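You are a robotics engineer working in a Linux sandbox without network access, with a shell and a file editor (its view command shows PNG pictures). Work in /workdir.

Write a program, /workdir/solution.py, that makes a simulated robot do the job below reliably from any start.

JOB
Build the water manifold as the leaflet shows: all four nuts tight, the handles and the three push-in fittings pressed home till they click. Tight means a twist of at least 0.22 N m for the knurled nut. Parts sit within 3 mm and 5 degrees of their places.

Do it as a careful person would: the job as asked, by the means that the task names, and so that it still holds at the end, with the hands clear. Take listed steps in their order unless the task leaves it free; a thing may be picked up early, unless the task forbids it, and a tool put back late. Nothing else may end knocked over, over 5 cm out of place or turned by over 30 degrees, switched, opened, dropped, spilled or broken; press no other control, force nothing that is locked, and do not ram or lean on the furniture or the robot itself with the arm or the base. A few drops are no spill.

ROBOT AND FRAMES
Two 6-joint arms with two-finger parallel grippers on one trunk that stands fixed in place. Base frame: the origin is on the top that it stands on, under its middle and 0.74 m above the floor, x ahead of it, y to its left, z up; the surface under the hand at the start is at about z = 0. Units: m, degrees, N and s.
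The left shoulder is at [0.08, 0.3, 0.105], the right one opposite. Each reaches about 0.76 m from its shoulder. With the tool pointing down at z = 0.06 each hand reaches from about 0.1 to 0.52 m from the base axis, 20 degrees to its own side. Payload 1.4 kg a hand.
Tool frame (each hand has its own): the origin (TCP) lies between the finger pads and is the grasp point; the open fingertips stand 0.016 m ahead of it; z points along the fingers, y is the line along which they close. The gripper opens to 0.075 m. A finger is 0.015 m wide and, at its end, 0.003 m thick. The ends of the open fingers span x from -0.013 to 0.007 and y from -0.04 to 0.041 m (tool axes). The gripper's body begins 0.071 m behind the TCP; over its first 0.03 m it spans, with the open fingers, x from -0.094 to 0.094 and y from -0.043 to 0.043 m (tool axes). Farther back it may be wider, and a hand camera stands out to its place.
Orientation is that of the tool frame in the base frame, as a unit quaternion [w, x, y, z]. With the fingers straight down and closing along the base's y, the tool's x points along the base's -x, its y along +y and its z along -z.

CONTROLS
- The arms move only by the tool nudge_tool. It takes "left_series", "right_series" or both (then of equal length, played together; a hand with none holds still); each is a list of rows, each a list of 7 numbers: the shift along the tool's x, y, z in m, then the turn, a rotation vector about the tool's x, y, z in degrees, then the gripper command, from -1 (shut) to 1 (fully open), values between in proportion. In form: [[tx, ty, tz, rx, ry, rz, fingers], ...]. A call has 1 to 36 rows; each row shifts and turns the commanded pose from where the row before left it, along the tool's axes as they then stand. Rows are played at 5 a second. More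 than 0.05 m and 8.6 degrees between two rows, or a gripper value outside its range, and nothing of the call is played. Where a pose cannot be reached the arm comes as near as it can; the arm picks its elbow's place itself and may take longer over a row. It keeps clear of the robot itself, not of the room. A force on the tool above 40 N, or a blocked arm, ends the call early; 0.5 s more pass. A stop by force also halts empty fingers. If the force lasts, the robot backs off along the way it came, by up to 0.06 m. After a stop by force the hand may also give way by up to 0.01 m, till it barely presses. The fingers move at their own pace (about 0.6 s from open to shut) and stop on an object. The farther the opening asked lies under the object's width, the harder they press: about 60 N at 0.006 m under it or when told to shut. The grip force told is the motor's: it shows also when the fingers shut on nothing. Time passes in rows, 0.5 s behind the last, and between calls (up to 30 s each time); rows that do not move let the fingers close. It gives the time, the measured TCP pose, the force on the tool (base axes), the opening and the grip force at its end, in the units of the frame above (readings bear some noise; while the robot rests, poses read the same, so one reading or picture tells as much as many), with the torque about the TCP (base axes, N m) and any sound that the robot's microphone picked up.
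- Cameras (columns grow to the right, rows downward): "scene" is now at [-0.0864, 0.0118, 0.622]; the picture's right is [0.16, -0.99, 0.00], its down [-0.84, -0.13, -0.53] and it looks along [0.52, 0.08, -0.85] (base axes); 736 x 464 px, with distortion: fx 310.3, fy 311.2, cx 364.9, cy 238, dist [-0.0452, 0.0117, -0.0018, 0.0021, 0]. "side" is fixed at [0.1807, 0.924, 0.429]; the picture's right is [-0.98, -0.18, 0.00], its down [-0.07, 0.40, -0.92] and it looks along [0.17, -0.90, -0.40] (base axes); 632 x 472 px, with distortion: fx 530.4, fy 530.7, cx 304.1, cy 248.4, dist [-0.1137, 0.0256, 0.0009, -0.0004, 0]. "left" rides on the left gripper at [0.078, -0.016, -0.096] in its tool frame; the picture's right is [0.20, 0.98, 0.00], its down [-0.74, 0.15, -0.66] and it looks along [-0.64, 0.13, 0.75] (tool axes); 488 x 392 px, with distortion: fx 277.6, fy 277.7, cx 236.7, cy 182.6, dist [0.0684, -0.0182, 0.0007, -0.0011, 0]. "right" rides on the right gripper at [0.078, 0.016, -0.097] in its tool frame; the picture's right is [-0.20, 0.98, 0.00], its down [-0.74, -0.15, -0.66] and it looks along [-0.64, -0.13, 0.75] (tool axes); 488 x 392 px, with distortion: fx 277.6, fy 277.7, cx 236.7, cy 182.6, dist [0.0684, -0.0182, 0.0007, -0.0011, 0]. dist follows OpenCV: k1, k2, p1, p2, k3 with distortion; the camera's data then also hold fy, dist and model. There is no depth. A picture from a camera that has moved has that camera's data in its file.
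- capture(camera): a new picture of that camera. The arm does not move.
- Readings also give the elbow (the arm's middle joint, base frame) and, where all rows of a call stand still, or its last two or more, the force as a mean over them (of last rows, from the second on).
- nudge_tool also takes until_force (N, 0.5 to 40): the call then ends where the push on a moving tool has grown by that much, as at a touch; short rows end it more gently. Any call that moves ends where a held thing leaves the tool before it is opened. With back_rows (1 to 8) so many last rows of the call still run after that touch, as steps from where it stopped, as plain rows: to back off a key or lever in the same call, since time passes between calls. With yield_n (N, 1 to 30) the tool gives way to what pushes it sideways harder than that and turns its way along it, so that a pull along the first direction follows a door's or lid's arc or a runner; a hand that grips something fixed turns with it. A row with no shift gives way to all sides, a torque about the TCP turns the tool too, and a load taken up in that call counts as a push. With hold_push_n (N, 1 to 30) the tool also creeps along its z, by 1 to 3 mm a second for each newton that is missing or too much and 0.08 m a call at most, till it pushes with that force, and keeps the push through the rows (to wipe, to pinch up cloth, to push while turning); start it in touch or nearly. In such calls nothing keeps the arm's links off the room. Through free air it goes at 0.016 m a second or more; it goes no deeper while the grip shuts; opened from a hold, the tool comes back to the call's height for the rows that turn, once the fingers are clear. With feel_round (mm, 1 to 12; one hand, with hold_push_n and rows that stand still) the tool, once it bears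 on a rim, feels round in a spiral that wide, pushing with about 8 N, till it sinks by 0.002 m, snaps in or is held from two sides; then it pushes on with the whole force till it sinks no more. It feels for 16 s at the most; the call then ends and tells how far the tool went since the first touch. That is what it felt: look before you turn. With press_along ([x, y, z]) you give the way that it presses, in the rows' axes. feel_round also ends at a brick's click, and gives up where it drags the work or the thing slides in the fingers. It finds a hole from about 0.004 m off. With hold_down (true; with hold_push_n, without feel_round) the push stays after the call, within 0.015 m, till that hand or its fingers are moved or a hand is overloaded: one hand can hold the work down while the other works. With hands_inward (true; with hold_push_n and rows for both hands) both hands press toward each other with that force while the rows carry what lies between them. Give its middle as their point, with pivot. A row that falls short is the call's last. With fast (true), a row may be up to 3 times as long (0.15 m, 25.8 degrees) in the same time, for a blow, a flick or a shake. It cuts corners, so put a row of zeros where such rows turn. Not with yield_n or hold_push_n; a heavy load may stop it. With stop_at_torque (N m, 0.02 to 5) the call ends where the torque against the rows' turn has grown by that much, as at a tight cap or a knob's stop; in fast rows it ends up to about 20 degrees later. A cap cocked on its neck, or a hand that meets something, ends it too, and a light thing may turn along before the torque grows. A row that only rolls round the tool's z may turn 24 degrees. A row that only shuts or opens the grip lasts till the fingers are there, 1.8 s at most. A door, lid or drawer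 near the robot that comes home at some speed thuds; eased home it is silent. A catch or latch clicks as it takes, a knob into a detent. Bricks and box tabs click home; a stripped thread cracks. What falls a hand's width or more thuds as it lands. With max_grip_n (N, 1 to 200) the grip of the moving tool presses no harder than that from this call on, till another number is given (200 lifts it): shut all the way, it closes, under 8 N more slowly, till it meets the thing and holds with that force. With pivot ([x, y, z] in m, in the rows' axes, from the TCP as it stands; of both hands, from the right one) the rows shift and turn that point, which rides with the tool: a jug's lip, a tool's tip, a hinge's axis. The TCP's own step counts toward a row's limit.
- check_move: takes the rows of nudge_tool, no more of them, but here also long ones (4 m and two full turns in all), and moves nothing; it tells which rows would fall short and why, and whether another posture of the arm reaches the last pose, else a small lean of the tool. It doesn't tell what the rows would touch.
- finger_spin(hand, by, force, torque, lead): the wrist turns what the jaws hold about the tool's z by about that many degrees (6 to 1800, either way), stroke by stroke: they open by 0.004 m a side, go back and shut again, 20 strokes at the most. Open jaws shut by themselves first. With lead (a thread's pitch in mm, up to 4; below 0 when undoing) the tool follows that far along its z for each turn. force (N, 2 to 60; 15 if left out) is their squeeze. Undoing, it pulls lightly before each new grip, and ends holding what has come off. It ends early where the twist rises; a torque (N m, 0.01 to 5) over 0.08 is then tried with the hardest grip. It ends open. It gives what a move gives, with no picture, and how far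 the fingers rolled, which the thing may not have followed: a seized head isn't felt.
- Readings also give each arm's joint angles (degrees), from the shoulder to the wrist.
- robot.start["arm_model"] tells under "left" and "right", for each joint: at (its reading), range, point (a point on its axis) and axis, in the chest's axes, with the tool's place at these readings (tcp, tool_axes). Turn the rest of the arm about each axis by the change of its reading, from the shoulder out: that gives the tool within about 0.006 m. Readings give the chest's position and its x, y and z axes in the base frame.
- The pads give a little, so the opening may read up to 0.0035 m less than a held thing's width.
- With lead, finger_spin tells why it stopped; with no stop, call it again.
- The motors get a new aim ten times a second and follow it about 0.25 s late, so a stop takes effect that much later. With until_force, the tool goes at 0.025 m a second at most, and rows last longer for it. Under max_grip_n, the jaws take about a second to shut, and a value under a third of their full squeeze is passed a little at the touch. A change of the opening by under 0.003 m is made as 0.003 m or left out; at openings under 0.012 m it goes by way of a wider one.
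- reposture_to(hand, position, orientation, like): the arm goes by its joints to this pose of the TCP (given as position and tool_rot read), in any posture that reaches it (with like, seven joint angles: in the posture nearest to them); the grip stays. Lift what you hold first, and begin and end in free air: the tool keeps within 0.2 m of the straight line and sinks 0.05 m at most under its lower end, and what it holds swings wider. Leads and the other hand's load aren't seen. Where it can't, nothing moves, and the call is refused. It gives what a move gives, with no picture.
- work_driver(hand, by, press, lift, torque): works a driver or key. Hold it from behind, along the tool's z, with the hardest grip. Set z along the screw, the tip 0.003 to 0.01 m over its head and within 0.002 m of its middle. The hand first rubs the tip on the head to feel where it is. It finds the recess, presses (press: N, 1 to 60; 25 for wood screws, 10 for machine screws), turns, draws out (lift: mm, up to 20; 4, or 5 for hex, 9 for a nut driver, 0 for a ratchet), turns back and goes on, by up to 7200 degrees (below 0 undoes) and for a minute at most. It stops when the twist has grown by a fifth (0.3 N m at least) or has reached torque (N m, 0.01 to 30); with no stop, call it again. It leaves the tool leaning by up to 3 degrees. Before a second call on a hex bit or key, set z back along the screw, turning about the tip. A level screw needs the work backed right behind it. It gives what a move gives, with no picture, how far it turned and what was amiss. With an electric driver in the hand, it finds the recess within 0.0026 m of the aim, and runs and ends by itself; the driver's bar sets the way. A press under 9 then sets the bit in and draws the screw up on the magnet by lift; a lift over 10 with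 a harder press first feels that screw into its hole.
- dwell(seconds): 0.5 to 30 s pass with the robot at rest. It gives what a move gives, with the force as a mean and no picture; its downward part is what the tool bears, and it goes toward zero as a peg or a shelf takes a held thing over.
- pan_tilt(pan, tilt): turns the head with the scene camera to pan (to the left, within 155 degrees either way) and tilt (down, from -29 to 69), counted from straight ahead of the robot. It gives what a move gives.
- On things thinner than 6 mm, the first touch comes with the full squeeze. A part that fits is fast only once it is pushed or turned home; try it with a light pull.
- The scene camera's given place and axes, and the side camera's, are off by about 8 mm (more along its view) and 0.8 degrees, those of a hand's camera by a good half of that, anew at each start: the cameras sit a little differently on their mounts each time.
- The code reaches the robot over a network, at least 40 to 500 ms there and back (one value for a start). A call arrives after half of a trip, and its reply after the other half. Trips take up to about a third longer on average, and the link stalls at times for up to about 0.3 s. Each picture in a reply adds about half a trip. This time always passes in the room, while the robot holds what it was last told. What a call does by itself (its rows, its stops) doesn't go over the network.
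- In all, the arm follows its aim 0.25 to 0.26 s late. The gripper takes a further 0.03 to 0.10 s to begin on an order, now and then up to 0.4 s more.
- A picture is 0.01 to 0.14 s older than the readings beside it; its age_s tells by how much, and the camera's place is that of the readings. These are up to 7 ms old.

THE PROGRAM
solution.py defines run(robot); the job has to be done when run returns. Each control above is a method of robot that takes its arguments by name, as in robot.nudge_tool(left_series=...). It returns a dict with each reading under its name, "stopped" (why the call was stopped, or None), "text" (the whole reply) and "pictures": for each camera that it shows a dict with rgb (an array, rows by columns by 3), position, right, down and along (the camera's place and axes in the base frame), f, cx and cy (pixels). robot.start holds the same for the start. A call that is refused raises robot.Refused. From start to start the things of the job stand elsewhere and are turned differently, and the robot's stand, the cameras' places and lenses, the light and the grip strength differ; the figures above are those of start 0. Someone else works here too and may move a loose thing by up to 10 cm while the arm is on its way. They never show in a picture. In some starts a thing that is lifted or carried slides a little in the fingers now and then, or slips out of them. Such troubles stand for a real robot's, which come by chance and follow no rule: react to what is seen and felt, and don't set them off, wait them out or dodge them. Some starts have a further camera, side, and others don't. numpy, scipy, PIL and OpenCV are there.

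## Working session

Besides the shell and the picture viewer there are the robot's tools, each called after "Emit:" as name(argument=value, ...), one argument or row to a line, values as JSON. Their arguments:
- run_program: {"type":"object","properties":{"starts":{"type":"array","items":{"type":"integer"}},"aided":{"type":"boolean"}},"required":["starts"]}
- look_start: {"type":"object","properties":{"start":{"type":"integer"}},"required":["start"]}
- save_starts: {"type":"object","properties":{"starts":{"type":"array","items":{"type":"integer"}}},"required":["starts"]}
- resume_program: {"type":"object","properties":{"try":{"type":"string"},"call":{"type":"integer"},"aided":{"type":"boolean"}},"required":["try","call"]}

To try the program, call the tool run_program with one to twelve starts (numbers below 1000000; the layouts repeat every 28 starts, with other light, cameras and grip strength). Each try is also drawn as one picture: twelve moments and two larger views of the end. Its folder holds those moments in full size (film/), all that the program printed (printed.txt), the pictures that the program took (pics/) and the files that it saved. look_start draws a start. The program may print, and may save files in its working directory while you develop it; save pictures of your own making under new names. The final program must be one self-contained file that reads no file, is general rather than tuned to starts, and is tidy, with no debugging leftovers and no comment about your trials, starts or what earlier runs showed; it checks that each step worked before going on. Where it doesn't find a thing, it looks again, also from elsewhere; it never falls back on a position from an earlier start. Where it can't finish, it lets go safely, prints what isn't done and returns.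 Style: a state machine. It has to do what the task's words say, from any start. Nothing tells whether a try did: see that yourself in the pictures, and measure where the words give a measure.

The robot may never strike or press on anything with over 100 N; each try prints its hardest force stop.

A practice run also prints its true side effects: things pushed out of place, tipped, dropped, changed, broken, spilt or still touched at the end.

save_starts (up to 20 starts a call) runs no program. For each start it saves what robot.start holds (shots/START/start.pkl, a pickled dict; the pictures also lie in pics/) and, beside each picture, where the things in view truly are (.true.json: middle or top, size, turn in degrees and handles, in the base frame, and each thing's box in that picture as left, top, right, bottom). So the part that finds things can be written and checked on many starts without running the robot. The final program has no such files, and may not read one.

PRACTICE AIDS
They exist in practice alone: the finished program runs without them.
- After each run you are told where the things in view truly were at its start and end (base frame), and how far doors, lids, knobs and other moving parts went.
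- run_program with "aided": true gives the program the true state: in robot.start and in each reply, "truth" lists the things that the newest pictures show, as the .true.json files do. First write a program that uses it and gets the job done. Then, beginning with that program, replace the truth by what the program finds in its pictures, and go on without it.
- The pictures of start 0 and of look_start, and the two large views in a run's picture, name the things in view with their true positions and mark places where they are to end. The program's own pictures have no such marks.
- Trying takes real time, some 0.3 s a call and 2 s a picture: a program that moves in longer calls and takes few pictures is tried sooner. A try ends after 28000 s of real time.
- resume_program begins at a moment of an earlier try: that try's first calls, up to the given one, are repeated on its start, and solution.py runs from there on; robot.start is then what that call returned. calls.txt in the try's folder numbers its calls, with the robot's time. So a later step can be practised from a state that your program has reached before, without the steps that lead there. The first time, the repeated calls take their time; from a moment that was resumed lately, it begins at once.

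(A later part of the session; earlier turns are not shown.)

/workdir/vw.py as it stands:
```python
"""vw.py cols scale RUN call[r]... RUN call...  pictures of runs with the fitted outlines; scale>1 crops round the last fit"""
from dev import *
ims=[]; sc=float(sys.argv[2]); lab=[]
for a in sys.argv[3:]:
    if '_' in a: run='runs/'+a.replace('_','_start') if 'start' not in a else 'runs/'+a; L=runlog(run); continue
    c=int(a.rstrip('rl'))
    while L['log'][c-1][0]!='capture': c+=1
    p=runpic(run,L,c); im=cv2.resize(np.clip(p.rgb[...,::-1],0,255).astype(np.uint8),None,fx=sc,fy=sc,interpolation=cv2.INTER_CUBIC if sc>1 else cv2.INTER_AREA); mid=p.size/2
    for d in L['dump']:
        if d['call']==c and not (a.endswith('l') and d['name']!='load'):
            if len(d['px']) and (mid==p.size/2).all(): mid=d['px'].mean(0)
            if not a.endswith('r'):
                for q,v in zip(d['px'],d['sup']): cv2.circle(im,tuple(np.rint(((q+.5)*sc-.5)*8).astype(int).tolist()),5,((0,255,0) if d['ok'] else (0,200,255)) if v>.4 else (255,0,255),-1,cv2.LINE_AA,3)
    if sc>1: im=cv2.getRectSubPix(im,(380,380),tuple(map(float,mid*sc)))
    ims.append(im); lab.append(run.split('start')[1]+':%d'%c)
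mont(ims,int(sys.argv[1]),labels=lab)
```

Emit:
run_program(
  starts=[1000,1001,1002,1003,1004,1005,1006,1007,1008,1009,1010,1011],
)

```text
start 1000: the program ran to its end; ended at 2068 s after 744 calls; force stops 0; side effects: none; picture: runs/017_start1000/film.png
truly, at the start (base frame, m): valve cartridge middle [0.448, 0.007, 0.033], turned -115.0 degrees; packing ring middle [0.18, 0.125, 0.005], turned -64.0 degrees; valve cartridge middle [0.357, -0.314, 0.033], turned -99.0 degrees; packing ring middle [0.199, 0.212, 0.005], turned -64.0 degrees; valve cartridge middle [0.462, 0.085, 0.033], turned -94.0 degrees; packing ring middle [0.41, 0.129, 0.005], turned -84.0 degrees; valve cartridge middle [0.388, -0.411, 0.033], turned -114.0 degrees; packing ring middle [0.29, 0.169, 0.005], turned -55.0 degrees; knurled nut middle [0.367, 0.275, 0.014], turned -110.0 degrees; valve handle middle [0.345, 0.359, 0.011], turned -78.0 degrees; knurled nut middle [0.277, -0.328, 0.014], turned -114.0 degrees; valve handle middle [0.202, 0.37, 0.011], turned -120.0 degrees; knurled nut middle [0.421, 0.339, 0.014], turned -81.0 degrees; valve handle middle [0.419, -0.326, 0.011], turned -90.0 degrees; knurled nut middle [0.327, -0.438, 0.014], turned -109.0 degrees; valve handle middle [0.488, -0.418, 0.011], turned -105.0 degrees
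truly, at the end (base frame, m): valve cartridge middle [0.355, -0.14, 0.089], turned -100.0 degrees; valve cartridge middle [0.355, -0.06, 0.089], turned -59.0 degrees; packing ring middle [0.265, -0.14, 0.089], turned -101.0 degrees; valve cartridge middle [0.265, -0.06, 0.089], turned -126.0 degrees; packing ring middle [0.265, -0.06, 0.089], turned -119.0 degrees; valve cartridge middle [0.265, -0.14, 0.089], turned -59.0 degrees; packing ring middle [0.355, -0.14, 0.089], turned -91.0 degrees; knurled nut middle [0.355, -0.06, 0.085], turned -180.0 degrees; valve handle middle [0.265, -0.14, 0.121], turned -164.0 degrees; knurled nut middle [0.355, -0.14, 0.085], turned -90.0 degrees; valve handle middle [0.265, -0.06, 0.121], turned 117.0 degrees; knurled nut middle [0.265, -0.06, 0.085], turned -175.0 degrees; valve handle middle [0.355, -0.06, 0.121], turned -47.0 degrees; knurled nut middle [0.265, -0.14, 0.085], turned -70.0 degrees; valve handle middle [0.355, -0.14, 0.121], turned -61.0 degrees; hammer arrester middle [0.265, -0.212, 0.112], turned -91.0 degrees
19 of 19 parts are fitted and seen to be home; 7 have clicked; the nuts took 0.48, 0.54, 0.36, 0.44 N m.

start 1001: the program ran to its end; ended at 2167 s after 757 calls; force stops 0; side effects: none; picture: runs/017_start1001/film.png
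truly, at the start (base frame, m): valve cartridge middle [0.442, 0.125, 0.033], turned -111.0 degrees; packing ring middle [0.173, 0.025, 0.005], turned -107.0 degrees; valve cartridge middle [0.321, -0.329, 0.033], turned -69.0 degrees; packing ring middle [0.181, 0.147, 0.005], turned -61.0 degrees; valve cartridge middle [0.436, 0.19, 0.033], turned -63.0 degrees; packing ring middle [0.309, 0.098, 0.005], turned -88.0 degrees; valve cartridge middle [0.32, -0.455, 0.033], turned -56.0 degrees; packing ring middle [0.278, 0.177, 0.005], turned -84.0 degrees; knurled nut middle [0.36, 0.279, 0.014], turned -80.0 degrees; valve handle middle [0.18, 0.356, 0.011], turned -88.0 degrees; knurled nut middle [0.24, -0.35, 0.014], turned -66.0 degrees; valve handle middle [0.222, 0.287, 0.011], turned -115.0 degrees; knurled nut middle [0.404, 0.396, 0.014], turned -69.0 degrees; valve handle middle [0.387, -0.388, 0.011], turned -118.0 degrees; knurled nut middle [0.302, -0.385, 0.014], turned -91.0 degrees; valve handle middle [0.481, -0.309, 0.011], turned -56.0 degrees
truly, at the end (base frame, m): valve cartridge middle [0.265, -0.06, 0.089], turned -146.0 degrees; packing ring middle [0.265, -0.06, 0.089], turned -70.0 degrees; valve cartridge middle [0.355, -0.14, 0.089], turned -34.0 degrees; packing ring middle [0.265, -0.14, 0.089], turned -100.0 degrees; valve cartridge middle [0.355, -0.06, 0.089], turned -98.0 degrees; packing ring middle [0.355, -0.061, 0.089], turned -145.0 degrees; packing ring middle [0.355, -0.14, 0.089], turned -123.0 degrees; knurled nut middle [0.265, -0.06, 0.085], turned -159.0 degrees; valve handle middle [0.265, -0.06, 0.121], turned 153.0 degrees; knurled nut middle [0.355, -0.14, 0.085], turned -22.0 degrees; valve handle middle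 [0.265, -0.14, 0.121], turned 150.0 degrees; knurled nut middle [0.355, -0.06, 0.085], turned -146.0 degrees; valve handle middle [0.355, -0.14, 0.121], turned -75.0 degrees; knurled nut middle [0.265, -0.14, 0.085], turned -57.0 degrees; valve handle middle [0.355, -0.06, 0.121], turned -16.0 degrees; hammer arrester middle [0.265, -0.212, 0.112], turned -119.0 degrees
vent (hot pipe, left), inspect: the board does not show where it is expected
19 of 19 parts are fitted and seen to be home; 7 have clicked; the nuts took 0.54, 0.53, 0.49, 0.55 N m.

start 1002: the program ran to its end; ended at 2108 s after 778 calls; force stops 0; side effects: none; picture: runs/017_start1002/film.png
truly, at the start (base frame, m): valve cartridge middle [0.284, 0.021, 0.033], turned -58.0 degrees; packing ring middle [0.145, -0.167, 0.005], turned -72.0 degrees; valve cartridge middle [0.565, -0.369, 0.033], turned -51.0 degrees; packing ring middle [0.09, -0.111, 0.005], turned -38.0 degrees; valve cartridge middle [0.204, 0.117, 0.033], turned -40.0 degrees; packing ring middle [0.157, -0.067, 0.005], turned -44.0 degrees; valve cartridge middle [0.587, -0.282, 0.033], turned -23.0 degrees; packing ring middle [0.117, 0.002, 0.005], turned -73.0 degrees; knurled nut middle [0.131, 0.084, 0.014], turned -12.0 degrees; valve handle middle [0.102, 0.154, 0.011], turned -42.0 degrees; knurled nut middle [0.512, -0.428, 0.014], turned -61.0 degrees; valve handle middle [-0.063, 0.078, 0.011], turned -11.0 degrees; knurled nut middle [0.148, 0.203, 0.014], turned -63.0 degrees; valve handle middle [0.643, -0.241, 0.011], turned -32.0 degrees; knurled nut middle [0.617, -0.42, 0.014], turned -49.0 degrees; valve handle middle [0.714, -0.351, 0.011], turned -73.0 degrees
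truly, at the end (base frame, m): valve cartridge middle [0.301, -0.208, 0.089], turned -93.0 degrees; packing ring middle [0.357, -0.266, 0.089], turned -77.0 degrees; valve cartridge middle [0.365, -0.145, 0.089], turned -17.0 degrees; packing ring middle [0.421, -0.202, 0.089], turned -69.0 degrees; valve cartridge middle [0.421, -0.202, 0.089], turned -96.0 degrees; valve cartridge middle [0.357, -0.265, 0.089], turned -30.0 degrees; packing ring middle [0.365, -0.145, 0.089], turned -104.0 degrees; knurled nut middle [0.357, -0.265, 0.085], turned -107.0 degrees; valve handle middle [0.357, -0.265, 0.121], turned -144.0 degrees; knurled nut middle [0.301, -0.209, 0.085], turned -46.0 degrees; valve handle middle [0.301, -0.208, 0.121], turned 51.0 degrees; knurled nut middle [0.364, -0.145, 0.085], turned 159.0 degrees; valve handle middle [0.365, -0.145, 0.121], turned -46.0 degrees; knurled nut middle [0.421, -0.202, 0.085], turned -33.0 degrees; valve handle middle [0.421, -0.202, 0.121], turned -53.0 degrees; hammer arrester middle [0.408, -0.316, 0.112], turned -63.0 degrees
19 of 19 parts are fitted and seen to be home; 7 have clicked; the nuts took 0.61, 0.54, 0.38, 0.46 N m.

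start 1003: the program ran to its end; ended at 2039 s after 777 calls; force stops 0; side effects: none; picture: runs/017_start1003/film.png
truly, at the start (base frame, m): valve cartridge middle [0.487, 0.018, 0.033], turned -106.0 degrees; packing ring middle [0.158, 0.025, 0.005], turned -123.0 degrees; valve cartridge middle [0.338, -0.416, 0.033], turned -84.0 degrees; packing ring middle [0.236, 0.044, 0.005], turned -130.0 degrees; valve cartridge middle [0.4, 0.035, 0.033], turned -93.0 degrees; packing ring middle [0.316, 0.013, 0.005], turned -78.0 degrees; valve cartridge middle [0.406, -0.431, 0.033], turned -62.0 degrees; packing ring middle [0.241, 0.122, 0.005], turned -108.0 degrees; knurled nut middle [0.344, 0.152, 0.014], turned -101.0 degrees; valve handle middle [0.202, 0.233, 0.011], turned -115.0 degrees; knurled nut middle [0.262, -0.434, 0.014], turned -82.0 degrees; valve handle middle [0.387, 0.31, 0.011], turned -65.0 degrees; knurled nut middle [0.511, 0.248, 0.014], turned -96.0 degrees; valve handle middle [0.409, -0.499, 0.011], turned -114.0 degrees; knurled nut middle [0.332, -0.497, 0.014], turned -72.0 degrees; valve handle middle [0.556, -0.494, 0.011], turned -103.0 degrees
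truly, at the end (base frame, m): valve cartridge middle [0.265, -0.16, 0.089], turned -110.0 degrees; packing ring middle [0.355, -0.16, 0.089], turned -172.0 degrees; valve cartridge middle [0.355, -0.16, 0.089], turned -37.0 degrees; packing ring middle [0.264, -0.16, 0.089], turned -161.0 degrees; valve cartridge middle [0.355, -0.24, 0.089], turned -138.0 degrees; valve cartridge middle [0.265, -0.241, 0.089], turned -25.0 degrees; packing ring middle [0.356, -0.241, 0.089], turned -164.0 degrees; knurled nut middle [0.265, -0.24, 0.085], turned -154.0 degrees; valve handle middle [0.265, -0.241, 0.121], turned -174.0 degrees; knurled nut middle [0.355, -0.16, 0.085], turned -29.0 degrees; valve handle middle [0.265, -0.16, 0.121], turned -134.0 degrees; knurled nut middle [0.265, -0.16, 0.085], turned -154.0 degrees; valve handle middle [0.355, -0.16, 0.121], turned -59.0 degrees; knurled nut middle [0.355, -0.24, 0.085], turned -43.0 degrees; valve handle middle [0.355, -0.24, 0.121], turned -71.0 degrees; hammer arrester middle [0.265, -0.312, 0.112], turned -94.0 degrees
red handle (hot pipe, left), insert: the part does not go down
red handle (hot pipe, left), insert: the part does not go down
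19 of 19 parts are fitted and seen to be home; 7 have clicked; the nuts took 0.46, 0.50, 0.54, 0.39 N m.

start 1004: the program ran to its end; ended at 2054 s after 751 calls; force stops 0; side effects: none; picture: runs/017_start1004/film.png
truly, at the start (base frame, m): valve cartridge middle [0.502, 0.006, 0.033], turned -75.0 degrees; packing ring middle [0.193, 0.154, 0.005], turned -85.0 degrees; valve cartridge middle [0.36, -0.324, 0.033], turned -84.0 degrees; packing ring middle [0.257, 0.161, 0.005], turned -87.0 degrees; valve cartridge middle [0.4, 0.17, 0.033], turned -91.0 degrees; packing ring middle [0.338, 0.143, 0.005], turned -71.0 degrees; valve cartridge middle [0.4, -0.42, 0.033], turned -101.0 degrees; packing ring middle [0.398, 0.226, 0.005], turned -99.0 degrees; knurled nut middle [0.47, 0.154, 0.014], turned -113.0 degrees; valve handle middle [0.201, 0.361, 0.011], turned -54.0 degrees; knurled nut middle [0.203, -0.321, 0.014], turned -61.0 degrees; valve handle middle [0.215, 0.429, 0.011], turned -102.0 degrees; knurled nut middle [0.414, 0.355, 0.014], turned -125.0 degrees; valve handle middle [0.549, -0.249, 0.011], turned -99.0 degrees; knurled nut middle [0.321, -0.43, 0.014], turned -57.0 degrees; valve handle middle [0.482, -0.384, 0.011], turned -60.0 degrees
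truly, at the end (base frame, m): valve cartridge middle [0.355, -0.06, 0.089], turned -91.0 degrees; packing ring middle [0.355, -0.14, 0.089], turned -135.0 degrees; valve cartridge middle [0.266, -0.14, 0.089], turned -41.0 degrees; valve cartridge middle [0.265, -0.06, 0.089], turned -131.0 degrees; packing ring middle [0.265, -0.14, 0.089], turned -118.0 degrees; valve cartridge middle [0.355, -0.14, 0.089], turned -53.0 degrees; packing ring middle [0.356, -0.06, 0.089], turned -141.0 degrees; knurled nut middle [0.265, -0.06, 0.085], turned -164.0 degrees; valve handle middle [0.265, -0.06, 0.121], turned -175.0 degrees; knurled nut middle [0.265, -0.14, 0.085], turned 26.0 degrees; valve handle middle [0.266, -0.14, 0.121], turned 129.0 degrees; knurled nut middle [0.355, -0.06, 0.085], turned 153.0 degrees; valve handle middle [0.355, -0.06, 0.121], turned -79.0 degrees; knurled nut middle [0.355, -0.14, 0.085], turned 0.0 degrees; valve handle middle [0.355, -0.14, 0.121], turned -20.0 degrees; hammer arrester middle [0.265, -0.212, 0.112], turned -89.0 degrees
19 of 19 parts are fitted and seen to be home; 7 have clicked; the nuts took 0.49, 0.47, 0.50, 0.40 N m.

start 1005: the program ran to its end; ended at 2099 s after 731 calls; force stops 0; side effects: none; picture: runs/017_start1005/film.png
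truly, at the start (base frame, m): valve cartridge middle [0.378, 0.114, 0.033], turned -70.0 degrees; packing ring middle [0.214, 0.107, 0.005], turned -104.0 degrees; valve cartridge middle [0.317, -0.391, 0.033], turned -63.0 degrees; packing ring middle [0.19, 0.229, 0.005], turned -85.0 degrees; valve cartridge middle [0.385, 0.181, 0.033], turned -116.0 degrees; packing ring middle [0.297, 0.14, 0.005], turned -75.0 degrees; valve cartridge middle [0.383, -0.398, 0.033], turned -67.0 degrees; packing ring middle [0.304, 0.24, 0.005], turned -81.0 degrees; knurled nut middle [0.38, 0.29, 0.014], turned -101.0 degrees; valve handle middle [0.33, 0.352, 0.011], turned -89.0 degrees; knurled nut middle [0.344, -0.331, 0.014], turned -101.0 degrees; valve handle middle [0.228, 0.433, 0.011], turned -66.0 degrees; knurled nut middle [0.402, 0.374, 0.014], turned -116.0 degrees; valve handle middle [0.489, -0.323, 0.011], turned -62.0 degrees; knurled nut middle [0.256, -0.319, 0.014], turned -93.0 degrees; valve handle middle [0.522, -0.415, 0.011], turned -117.0 degrees
truly, at the end (base frame, m): valve cartridge middle [0.265, -0.14, 0.089], turned -105.0 degrees; packing ring middle [0.355, -0.061, 0.089], turned -147.0 degrees; valve cartridge middle [0.355, -0.14, 0.089], turned -15.0 degrees; packing ring middle [0.264, -0.14, 0.089], turned -125.0 degrees; valve cartridge middle [0.265, -0.06, 0.089], turned -156.0 degrees; packing ring middle [0.355, -0.14, 0.089], turned -108.0 degrees; valve cartridge middle [0.355, -0.06, 0.089], turned -11.0 degrees; packing ring middle [0.265, -0.06, 0.089], turned -132.0 degrees; knurled nut middle [0.265, -0.06, 0.085], turned -175.0 degrees; valve handle middle [0.265, -0.14, 0.121], turned -167.0 degrees; knurled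 nut middle [0.355, -0.14, 0.085], turned -79.0 degrees; valve handle middle [0.265, -0.06, 0.121], turned -177.0 degrees; knurled nut middle [0.355, -0.06, 0.085], turned 165.0 degrees; valve handle middle [0.355, -0.06, 0.121], turned -20.0 degrees; knurled nut middle [0.265, -0.14, 0.085], turned -13.0 degrees; valve handle middle [0.355, -0.14, 0.121], turned -86.0 degrees
19 of 19 parts are fitted and seen to be home; 7 have clicked; the nuts took 0.53, 0.49, 0.42, 0.54 N m.

start 1006: the program ran to its end; ended at 2251 s after 836 calls; force stops 0; side effects: none; picture: runs/017_start1006/film.png
truly, at the start (base frame, m): valve cartridge middle [0.262, 0.005, 0.033], turned -44.0 degrees; packing ring middle [0.161, -0.21, 0.005], turned -73.0 degrees; valve cartridge middle [0.525, -0.342, 0.033], turned -53.0 degrees; packing ring middle [0.101, -0.165, 0.005], turned -14.0 degrees; valve cartridge middle [0.32, 0.049, 0.033], turned -64.0 degrees; packing ring middle [0.206, -0.049, 0.005], turned -49.0 degrees; valve cartridge middle [0.54, -0.417, 0.033], turned -50.0 degrees; packing ring middle [0.074, -0.047, 0.005], turned -78.0 degrees; knurled nut middle [0.131, 0.074, 0.014], turned -11.0 degrees; valve handle middle [0.089, 0.017, 0.011], turned -37.0 degrees; knurled nut middle [0.461, -0.444, 0.014], turned -7.0 degrees; valve handle middle [-0.047, 0.156, 0.011], turned -38.0 degrees; knurled nut middle [0.141, 0.196, 0.014], turned -44.0 degrees; valve handle middle [0.633, -0.375, 0.011], turned -72.0 degrees; knurled nut middle [0.501, -0.495, 0.014], turned -41.0 degrees; valve handle middle [0.726, -0.325, 0.011], turned -76.0 degrees
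truly, at the end (base frame, m): valve cartridge middle [0.301, -0.208, 0.089], turned -79.0 degrees; packing ring middle [0.301, -0.209, 0.089], turned -58.0 degrees; valve cartridge middle [0.364, -0.145, 0.089], turned -22.0 degrees; packing ring middle [0.42, -0.202, 0.089], turned -122.0 degrees; valve cartridge middle [0.421, -0.202, 0.089], turned -102.0 degrees; packing ring middle [0.357, -0.266, 0.089], turned -103.0 degrees; valve cartridge middle [0.357, -0.265, 0.089], turned -29.0 degrees; packing ring middle [0.363, -0.145, 0.089], turned -150.0 degrees; knurled nut middle [0.301, -0.209, 0.085], turned -68.0 degrees; valve handle middle [0.357, -0.265, 0.121], turned -19.0 degrees; knurled nut middle [0.357, -0.265, 0.085], turned 10.0 degrees; valve handle middle [0.301, -0.208, 0.121], turned -179.0 degrees; knurled nut middle [0.421, -0.202, 0.085], turned -115.0 degrees; valve handle middle [0.421, -0.202, 0.121], turned -60.0 degrees; knurled nut middle [0.364, -0.145, 0.085], turned -1.0 degrees; valve handle middle [0.364, -0.145, 0.121], turned -38.0 degrees
19 of 19 parts are fitted and seen to be home; 7 have clicked; the nuts took 0.56, 0.37, 0.49, 0.48 N m.

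start 1007: the program ran to its end; ended at 1207 s after 416 calls; force stops 0; side effects: lg socket2 was pushed out of place; picture: runs/017_start1007/film.png
truly, at the start (base frame, m): valve cartridge middle [0.406, 0.137, 0.033], turned -110.0 degrees; packing ring middle [0.101, 0.052, 0.005], turned -111.0 degrees; valve cartridge middle [0.338, -0.324, 0.033], turned -92.0 degrees; packing ring middle [0.146, 0.119, 0.005], turned -106.0 degrees; valve cartridge middle [0.339, 0.147, 0.033], turned -63.0 degrees; packing ring middle [0.281, 0.13, 0.005], turned -87.0 degrees; valve cartridge middle [0.241, -0.396, 0.033], turned -78.0 degrees; packing ring middle [0.286, 0.212, 0.005], turned -99.0 degrees; knurled nut middle [0.225, 0.246, 0.014], turned -83.0 degrees; valve handle middle [0.201, 0.372, 0.011], turned -106.0 degrees; knurled nut middle [0.285, -0.333, 0.014], turned -85.0 degrees; valve handle middle [0.146, 0.456, 0.011], turned -110.0 degrees; knurled nut middle [0.379, 0.362, 0.014], turned -60.0 degrees; valve handle middle [0.488, -0.327, 0.011], turned -88.0 degrees; knurled nut middle [0.138, -0.423, 0.014], turned -120.0 degrees; valve handle middle [0.432, -0.431, 0.011], turned -100.0 degrees
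truly, at the end (base frame, m): valve cartridge middle [0.215, -0.06, 0.089], turned -150.0 degrees; packing ring middle [0.304, -0.061, 0.09], turned -150.0 degrees; valve cartridge middle [0.305, -0.14, 0.089], turned -68.0 degrees; packing ring middle [0.305, -0.139, 0.09], turned -163.0 degrees; valve cartridge middle [0.305, -0.06, 0.089], turned -90.0 degrees; packing ring middle [0.215, -0.141, 0.09], turned -105.0 degrees; valve cartridge middle [0.215, -0.141, 0.089], turned -7.0 degrees; packing ring middle [0.215, -0.06, 0.09], turned -143.0 degrees; knurled nut middle [0.225, 0.246, 0.014], turned -83.0 degrees; valve handle middle [0.201, 0.372, 0.011], turned -106.0 degrees; knurled nut middle [0.285, -0.333, 0.014], turned -85.0 degrees; valve handle middle [0.146, 0.456, 0.011], turned -110.0 degrees; knurled nut middle [0.379, 0.362, 0.014], turned -60.0 degrees; valve handle middle [0.488, -0.327, 0.011], turned -88.0 degrees; valve handle middle [0.432, -0.431, 0.011], turned -100.0 degrees; hammer arrester middle [0.409, -0.204, 0.062], turned -86.0 degrees
nut (hot pipe, right), insert: the part does not go down
nut (hot pipe, right), insert: the part does not go down
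nut (hot pipe, right), insert: the part does not go down
nut (hot pipe, right), insert: the part does not go down
nut (hot pipe, right), insert: the part does not go down
nut (hot pipe, right), insert: the part does not go down
nut (hot pipe, right), insert: the part does not go down
8 of 19 parts are fitted and seen to be home; 0 have clicked; the nuts took 0.00, 0.00, 0.00, 0.00 N m.
Not done: nut (hot pipe, left), nut (hot pipe, right), nut (cold pipe, left), nut (cold pipe, right), red handle (hot pipe, left), red handle (hot pipe, right), blue handle (cold pipe, left), blue handle (cold pipe, right), vent (hot pipe, left), gauge (hot pipe, right), arrester (cold pipe, right)

start 1008: the program ran to its end; ended at 1999 s after 730 calls; force stops 0; side effects: none; picture: runs/017_start1008/film.png
truly, at the start (base frame, m): valve cartridge middle [0.395, 0.151, 0.033], turned -92.0 degrees; packing ring middle [0.162, 0.099, 0.005], turned -66.0 degrees; valve cartridge middle [0.379, -0.336, 0.033], turned -101.0 degrees; packing ring middle [0.245, 0.184, 0.005], turned -79.0 degrees; valve cartridge middle [0.507, 0.199, 0.033], turned -63.0 degrees; packing ring middle [0.261, 0.136, 0.005], turned -74.0 degrees; valve cartridge middle [0.341, -0.452, 0.033], turned -93.0 degrees; packing ring middle [0.442, 0.185, 0.005], turned -74.0 degrees; knurled nut middle [0.38, 0.284, 0.014], turned -103.0 degrees; valve handle middle [0.228, 0.364, 0.011], turned -86.0 degrees; knurled nut middle [0.301, -0.332, 0.014], turned -79.0 degrees; valve handle middle [0.224, 0.448, 0.011], turned -126.0 degrees; knurled nut middle [0.443, 0.369, 0.014], turned -94.0 degrees; valve handle middle [0.45, -0.328, 0.011], turned -100.0 degrees; knurled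 nut middle [0.189, -0.351, 0.014], turned -54.0 degrees; valve handle middle [0.482, -0.41, 0.011], turned -77.0 degrees
truly, at the end (base frame, m): valve cartridge middle [0.265, -0.06, 0.089], turned -129.0 degrees; packing ring middle [0.354, -0.06, 0.089], turned -127.0 degrees; valve cartridge middle [0.265, -0.14, 0.089], turned -58.0 degrees; packing ring middle [0.265, -0.14, 0.089], turned -112.0 degrees; valve cartridge middle [0.355, -0.06, 0.089], turned -102.0 degrees; packing ring middle [0.356, -0.14, 0.089], turned -147.0 degrees; valve cartridge middle [0.356, -0.14, 0.089], turned -37.0 degrees; knurled nut middle [0.355, -0.06, 0.085], turned -163.0 degrees; valve handle middle [0.265, -0.14, 0.121], turned 153.0 degrees; knurled nut middle [0.265, -0.14, 0.085], turned -32.0 degrees; valve handle middle [0.265, -0.06, 0.121], turned 134.0 degrees; knurled nut middle [0.265, -0.06, 0.085], turned -164.0 degrees; valve handle middle [0.355, -0.06, 0.121], turned -8.0 degrees; knurled nut middle [0.355, -0.14, 0.085], turned 10.0 degrees; valve handle middle [0.356, -0.14, 0.121], turned -34.0 degrees; hammer arrester middle [0.265, -0.212, 0.112], turned -85.0 degrees
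19 of 19 parts are fitted and seen to be home; 7 have clicked; the nuts took 0.50, 0.50, 0.50, 0.50 N m.

start 1009: the program ran to its end; ended at 2031 s after 756 calls; force stops 0; side effects: none; picture: runs/017_start1009/film.png
truly, at the start (base frame, m): valve cartridge middle [0.436, 0.119, 0.033], turned -119.0 degrees; packing ring middle [0.174, 0.043, 0.005], turned -57.0 degrees; valve cartridge middle [0.39, -0.34, 0.033], turned -80.0 degrees; packing ring middle [0.186, 0.175, 0.005], turned -108.0 degrees; valve cartridge middle [0.483, 0.171, 0.033], turned -81.0 degrees; packing ring middle [0.279, 0.142, 0.005], turned -89.0 degrees; valve cartridge middle [0.339, -0.45, 0.033], turned -53.0 degrees; packing ring middle [0.357, 0.103, 0.005], turned -107.0 degrees; knurled nut middle [0.345, 0.277, 0.014], turned -54.0 degrees; valve handle middle [0.257, 0.38, 0.011], turned -93.0 degrees; knurled nut middle [0.214, -0.308, 0.014], turned -81.0 degrees; valve handle middle [0.356, 0.381, 0.011], turned -109.0 degrees; knurled nut middle [0.275, 0.287, 0.014], turned -86.0 degrees; valve handle middle [0.538, -0.291, 0.011], turned -81.0 degrees; knurled nut middle [0.312, -0.366, 0.014], turned -93.0 degrees; valve handle middle [0.43, -0.466, 0.011], turned -91.0 degrees
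truly, at the end (base frame, m): valve cartridge middle [0.265, -0.14, 0.089], turned -159.0 degrees; packing ring middle [0.264, -0.14, 0.089], turned -21.0 degrees; valve cartridge middle [0.356, -0.14, 0.089], turned -49.0 degrees; packing ring middle [0.356, -0.14, 0.089], turned -161.0 degrees; valve cartridge middle [0.265, -0.06, 0.089], turned -124.0 degrees; packing ring middle [0.265, -0.06, 0.089], turned -136.0 degrees; valve cartridge middle [0.355, -0.06, 0.089], turned 14.0 degrees; packing ring middle [0.354, -0.06, 0.09], turned -147.0 degrees; knurled nut middle [0.355, -0.06, 0.086], turned -97.0 degrees; valve handle middle [0.265, -0.14, 0.121], turned 156.0 degrees; knurled nut middle [0.265, -0.14, 0.085], turned -26.0 degrees; valve handle middle [0.265, -0.06, 0.121], turned 175.0 degrees; knurled nut middle [0.265, -0.06, 0.085], turned -167.0 degrees; valve handle middle [0.356, -0.14, 0.121], turned -65.0 degrees; knurled nut middle [0.355, -0.14, 0.085], turned -72.0 degrees; valve handle middle [0.355, -0.06, 0.121], turned -28.0 degrees
red handle (hot pipe, right), insert: the part does not go down
19 of 19 parts are fitted and seen to be home; 7 have clicked; the nuts took 0.42, 0.48, 0.46, 0.47 N m.

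start 1010: the program ran to its end; ended at 1880 s after 740 calls; force stops 0; side effects: none; picture: runs/017_start1010/film.png
truly, at the start (base frame, m): valve cartridge middle [0.239, 0.017, 0.033], turned -41.0 degrees; packing ring middle [0.135, -0.098, 0.005], turned -78.0 degrees; valve cartridge middle [0.57, -0.176, 0.033], turned -74.0 degrees; packing ring middle [0.093, -0.027, 0.005], turned -39.0 degrees; valve cartridge middle [0.267, 0.131, 0.033], turned -69.0 degrees; packing ring middle [0.172, -0.053, 0.005], turned -49.0 degrees; valve cartridge middle [0.528, -0.341, 0.033], turned -59.0 degrees; packing ring middle [0.202, 0.055, 0.005], turned -41.0 degrees; knurled nut middle [0.129, 0.063, 0.014], turned -27.0 degrees; valve handle middle [0.033, 0.111, 0.011], turned -47.0 degrees; knurled nut middle [0.49, -0.386, 0.014], turned -65.0 degrees; valve handle middle [-0.05, 0.14, 0.011], turned -23.0 degrees; knurled nut middle [0.141, 0.197, 0.014], turned -61.0 degrees; valve handle middle [0.616, -0.232, 0.011], turned -15.0 degrees; knurled nut middle [0.569, -0.411, 0.014], turned -27.0 degrees; valve handle middle [0.579, -0.291, 0.011], turned -45.0 degrees
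truly, at the end (base frame, m): valve cartridge middle [0.357, -0.265, 0.089], turned -95.0 degrees; packing ring middle [0.301, -0.208, 0.089], turned -115.0 degrees; valve cartridge middle [0.364, -0.145, 0.089], turned -45.0 degrees; packing ring middle [0.365, -0.145, 0.089], turned -179.0 degrees; valve cartridge middle [0.42, -0.202, 0.089], turned -116.0 degrees; packing ring middle [0.357, -0.265, 0.089], turned -108.0 degrees; valve cartridge middle [0.301, -0.209, 0.089], turned -34.0 degrees; packing ring middle [0.42, -0.202, 0.089], turned -93.0 degrees; knurled nut middle [0.357, -0.265, 0.085], turned -108.0 degrees; valve handle middle [0.301, -0.209, 0.121], turned -72.0 degrees; knurled nut middle [0.301, -0.209, 0.085], turned -34.0 degrees; valve handle middle [0.357, -0.265, 0.121], turned 145.0 degrees; knurled nut middle [0.421, -0.202, 0.085], turned -116.0 degrees; valve handle middle [0.364, -0.145, 0.121], turned 29.0 degrees; knurled nut middle [0.364, -0.145, 0.085], turned 1.0 degrees; valve handle middle [0.42, -0.202, 0.121], turned -43.0 degrees
cartridge (hot pipe, left), grasp: stopped in row 10 (right hand): the held thing left the tool; the commanded pose is now the measured one
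nut (cold pipe, right), carry: stopped in row 5 (right hand): the held thing left the tool; the commanded pose is now the measured one
arrester (cold pipe, right), inspect: the board does not show where it is expected
19 of 19 parts are fitted and seen to be home; 7 have clicked; the nuts took 0.52, 0.37, 0.41, 0.49 N m.

start 1011: the program ran to its end; ended at 2352 s after 770 calls; force stops 0; side effects: none; picture: runs/017_start1011/film.png
truly, at the start (base frame, m): valve cartridge middle [0.474, 0.088, 0.033], turned -57.0 degrees; packing ring middle [0.164, 0.005, 0.005], turned -117.0 degrees; valve cartridge middle [0.484, -0.239, 0.033], turned -69.0 degrees; packing ring middle [0.27, 0.116, 0.005], turned -88.0 degrees; valve cartridge middle [0.422, 0.149, 0.033], turned -118.0 degrees; packing ring middle [0.215, 0.089, 0.005], turned -69.0 degrees; valve cartridge middle [0.292, -0.333, 0.033], turned -68.0 degrees; packing ring middle [0.296, 0.189, 0.005], turned -113.0 degrees; knurled nut middle [0.521, 0.208, 0.014], turned -126.0 degrees; valve handle middle [0.306, 0.284, 0.011], turned -82.0 degrees; knurled nut middle [0.222, -0.317, 0.014], turned -100.0 degrees; valve handle middle [0.255, 0.407, 0.011], turned -69.0 degrees; knurled nut middle [0.468, 0.313, 0.014], turned -95.0 degrees; valve handle middle [0.381, -0.376, 0.011], turned -101.0 degrees; knurled nut middle [0.309, -0.394, 0.014], turned -110.0 degrees; valve handle middle [0.463, -0.316, 0.011], turned -59.0 degrees
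truly, at the end (base frame, m): valve cartridge middle [0.265, -0.061, 0.089], turned -90.0 degrees; packing ring middle [0.355, -0.061, 0.089], turned -174.0 degrees; valve cartridge middle [0.355, -0.061, 0.089], turned -39.0 degrees; valve cartridge middle [0.265, -0.14, 0.089], turned -161.0 degrees; packing ring middle [0.355, -0.14, 0.089], turned -135.0 degrees; valve cartridge middle [0.355, -0.14, 0.089], turned -32.0 degrees; packing ring middle [0.265, -0.14, 0.089], turned -141.0 degrees; knurled nut middle [0.265, -0.06, 0.085], turned 147.0 degrees; valve handle middle [0.265, -0.14, 0.121], turned -155.0 degrees; knurled nut middle [0.265, -0.14, 0.085], turned -21.0 degrees; valve handle middle [0.265, -0.061, 0.121], turned -170.0 degrees; knurled nut middle [0.355, -0.06, 0.085], turned -161.0 degrees; valve handle middle [0.355, -0.14, 0.121], turned -60.0 degrees; knurled nut middle [0.355, -0.14, 0.085], turned -97.0 degrees; valve handle middle [0.355, -0.061, 0.121], turned -18.0 degrees; hammer arrester middle [0.265, -0.212, 0.112], turned -120.0 degrees
ring (hot pipe, left), grasp: the part is gone from under the hand
19 of 19 parts are fitted and seen to be home; 7 have clicked; the nuts took 0.49, 0.50, 0.48, 0.59 N m.
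```

```bash
cd /workdir; grep -n "found nut\|see nut\|forget\|errand.*nut" runs/017_start1007/say.txt | head -24 | cut -c1-170; grep -n "STATE grasp right nut" -A22 runs/017_start1007/say.txt | head -50 | cut -c1-170
```

```text
34:[6]   see nut ok 0.96 n66 vis1.00 m0 [ 0.8 -0.1 -1.8  0.  -0.   0. ]
35:[6]   found nut [240.7 242.4   0.    0.    0. ]
36:[6]   see nut ok 0.92 n58 vis1.00 m0 [ 1.5  0.5 -1.6  0.  -0.   0. ]
37:[6]   found nut [394.7 358.4   0.    0.    0. ]
38:[6]   see nut ok 0.94 n62 vis1.00 m0 [-0.9 -0.1 -0.9 -0.   0.  -0. ]
39:[6]   found nut [ 305.3 -337.2    0.     0.     0. ]
40:[6]   see nut ok 0.64 n42 vis1.00 m0 [-1.6 -0.  -0.2  0.   0.  -0. ]
41:[6]   found nut [ 356.9 -615.5    0.     0.     0. ]
403:[231] errand 1.84 right 10 [ 346.  -614.3    0. ] nut (hot pipe, right) None
405:[234]   see nut NO 0.23 n57 vis1.00 m1 [ 2.3 -1.5 -1.3 -0.  -0.2 -0.2]
406:[234]   see nut NO 0.28 n64 vis1.00 m1 [-1.5  3.9  5.8  0.4 -0.2 -0.1]
407:[234]   forget nut [ 346.  -614.3    0. ]
418:[237]   see nut ok 0.96 n66 vis1.00 m0 [ 0.1  0.  -1.4  0.  -0.   0. ]
419:[237]   see nut ok 0.93 n59 vis1.00 m0 [ 0.2  0.3 -0.9  0.  -0.   0. ]
420:[237]   see nut ok 0.95 n62 vis1.00 m0 [-0.   0.3 -0.9  0.   0.  -0. ]
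430:[239]   see nut ok 0.94 n89 vis1.00 m1 [ 1.6 -0.7  0.4 -0.  -0.   0. ]
431:[239]   see nut ok 0.92 n84 vis1.00 m1 [ 1.4 -0.2  1.3  0.  -0.   0. ]
432:[239]   see nut ok 0.93 n54 vis1.00 m1 [ 1.6 -0.3  0.1  0.  -0.  -0. ]
433:[239]   see nut ok 0.67 n34 vis1.00 m0 [-2.4 -0.8  0.7 -0.  -0.  -0. ]
434:[239]   found nut [ 415.8 -628.9    0.     0.     0. ]
441:[239] errand 1.85 right 10 [ 415.8 -628.9    0. ] nut (hot pipe, right) None
443:[242]   see nut NO 0.25 n62 vis1.00 m1 [-1.8 -0.6 -0.3  0.5  0.1  0.2]
444:[242]   see nut NO 0.37 n82 vis1.00 m12 [ 6.7 16.5 10.2 -0.3  0.1  0.1]
445:[242]   forget nut [ 415.8 -628.9    0. ]
521:[259] STATE grasp right nut (hot pipe, right) t 767.50
522-[262]   see nut ok 0.70 n193 vis1.00 m5 [-1.5  0.  -1.2 -0.6  0.2  0.4]
523-[263]   grasp err [-0.2  0.5  2.4 -0.3  0.2 -0.2]
524-[264]   grasp err [ 0.3 -0.5 -0.4  0.2 -0.1  0.1]
525-[265]   gripped low [ 269.1 -557.6    0.5] tilt [-0. -0.] lag [ 0.3  0.   0.   0.  -0.   0.1] F [0.0, 0.1, 0.1] T [-0.01, 0.01, 0.01] open 42.00 58.10
526-[266] STATE carry right nut (hot pipe, right) t 782.50
527-[269]   wide 0 0 0.67 [ 0.4  0.9 -0.3  0.4 -0.2 -0. ]
528-[269]   see load ok 0.68 n197 vis1.00 m1 [ 0.6 -0.1 -0.5 -0.7 -0.5 -0.4]
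529-[269]   carried [ 0.7  0.9 -0.6  0.9 -0.6  0.1]
530-[269] STATE align right nut (hot pipe, right) t 792.60
531-[271]   wide 0 0 0.68 [ 0.6  0.  -0.6 -0.4 -0.3  0. ]
532-[271]   see load ok 0.67 n196 vis1.00 m0 [ 0.1  0.  -0.2 -0.4  0.2  0.2]
533-[271]   see board ok 0.66 n379 vis0.32 m2 [-0.9 -0.7  0.2  0.  -0.2 -0.1]
534-[271]   align [-1.3  0.1] hold [ 0.8  1.  -0.6  0.7 -1.   0.1]
535-[273]   wide 0 0 0.67 [ 0.1  0.1 -0.1  0.2  0.2  0. ]
536-[273]   see load ok 0.68 n198 vis1.00 m0 [ 0.   0.   0.  -0.1 -0.1 -0.1]
537-[273]   see board ok 0.65 n369 vis0.31 m1 [ 0.3 -0.   0.  -0.1  0.1 -0.1]
538-[273]   align [0.6 1. ] hold [ 0.8  1.  -0.6  0.7 -1.   0.1]
539-[275]   wide 0 0 0.68 [-0.   0.  -0.   0.3  0.  -0. ]
540-[275]   see load ok 0.68 n199 vis1.00 m0 [-0.   0.   0.  -0.1 -0.1 -0.1]
541-[275]   see board ok 0.64 n370 vis0.32 m1 [-0.1  0.3  0.2 -0.  -0.1  0. ]
542-[275]   align [0.  0.1] hold [ 0.8  1.  -0.6  0.8 -1.1  0.1]
543-[275] STATE insert right nut (hot pipe, right) t 802.70
```

```bash
cd /workdir; sed -n 446,520p runs/017_start1007/say.txt | grep "nut" | cut -c1-150; python3 vw.py 3 1 017_1007 6r 239r 234 242 259 262
```

```text
[242] STATE survey right nut (hot pipe, right) t 706.40
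[246]   see nut ok 0.96 n66 vis1.00 m0 [-0.4 -0.2 -1.6  0.  -0.   0. ]
[246]   see nut ok 0.92 n58 vis1.00 m0 [-0.2 -0.2 -1.   0.  -0.   0. ]
[246]   see nut ok 0.95 n62 vis1.00 m0 [-0.3 -0.  -0.1 -0.   0.  -0. ]
[248]   see nut ok 0.95 n90 vis1.00 m1 [ 1.2 -0.7 -0.  -0.  -0.   0. ]
[248]   see nut ok 0.92 n85 vis1.00 m0 [ 1.3 -0.3  0.5  0.  -0.   0. ]
[248]   see nut ok 0.93 n54 vis1.00 m0 [ 0.7 -0.2 -0.1  0.  -0.   0. ]
[248]   see nut ok 0.68 n34 vis1.00 m0 [-0.9 -5.4  3.7  0.   0.  -0. ]
[248]   found nut [ 417.  -629.1    0.     0.     0. ]
[248] STATE calibrate right nut (hot pipe, right) t 719.30
[248] STATE choose right nut (hot pipe, right) t 719.30
[248] errand 1.86 right 10 [ 417.  -629.1    0. ] nut (hot pipe, right) None
[248] STATE approach right nut (hot pipe, right) t 719.30
[251]   see nut NO 0.24 n60 vis1.00 m3 [-3.9 -1.5 -1.4  0.6 -0.1 -0.2]
[251]   see nut NO 0.40 n91 vis1.00 m14 [ 5.2 17.3  8.4 -0.6  0.5  0.5]
[251]   forget nut [ 417.  -629.1    0. ]
[251] STATE survey right nut (hot pipe, right) t 739.90
[255]   see nut ok 0.94 n66 vis1.00 m0 [-0.3 -0.3 -1.7  0.  -0.   0. ]
[255]   see nut ok 0.92 n59 vis1.00 m0 [-0.4 -0.1 -1.3  0.  -0.   0. ]
[255]   see nut ok 0.95 n62 vis1.00 m0 [-0.3  0.1 -0.2  0.   0.   0. ]
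[257]   see nut ok 0.94 n89 vis1.00 m0 [ 0.9 -0.8 -0.3 -0.  -0.   0. ]
[257]   see nut ok 0.91 n85 vis1.00 m0 [ 0.8 -0.2  0.5  0.  -0.   0. ]
[257]   see nut ok 0.94 n55 vis1.00 m0 [ 0.2  0.1 -0.1  0.  -0.  -0. ]
[257]   see nut ok 0.35 n19 vis1.00 m1 [-7.3 -6.3  4.7  0.  -0.  -0. ]
[257]   found nut [ 282.1 -564.2    0.     0.     0. ]
[257] STATE calibrate right nut (hot pipe, right) t 752.80
[257] STATE choose right nut (hot pipe, right) t 752.80
[257] errand 1.86 right 10 [ 282.1 -564.2    0. ] nut (hot pipe, right) None
[257] STATE approach right nut (hot pipe, right) t 752.80
[259]   see nut NO 0.43 n107 vis1.00 m8 [-6.1 -0.7 -1.5 -1.4 -0.7 -0.8]
[259]   see nut ok 0.69 n189 vis1.00 m18 [ -8.    0.9 -17.5  -0.4  -0.2  -0.2]
```

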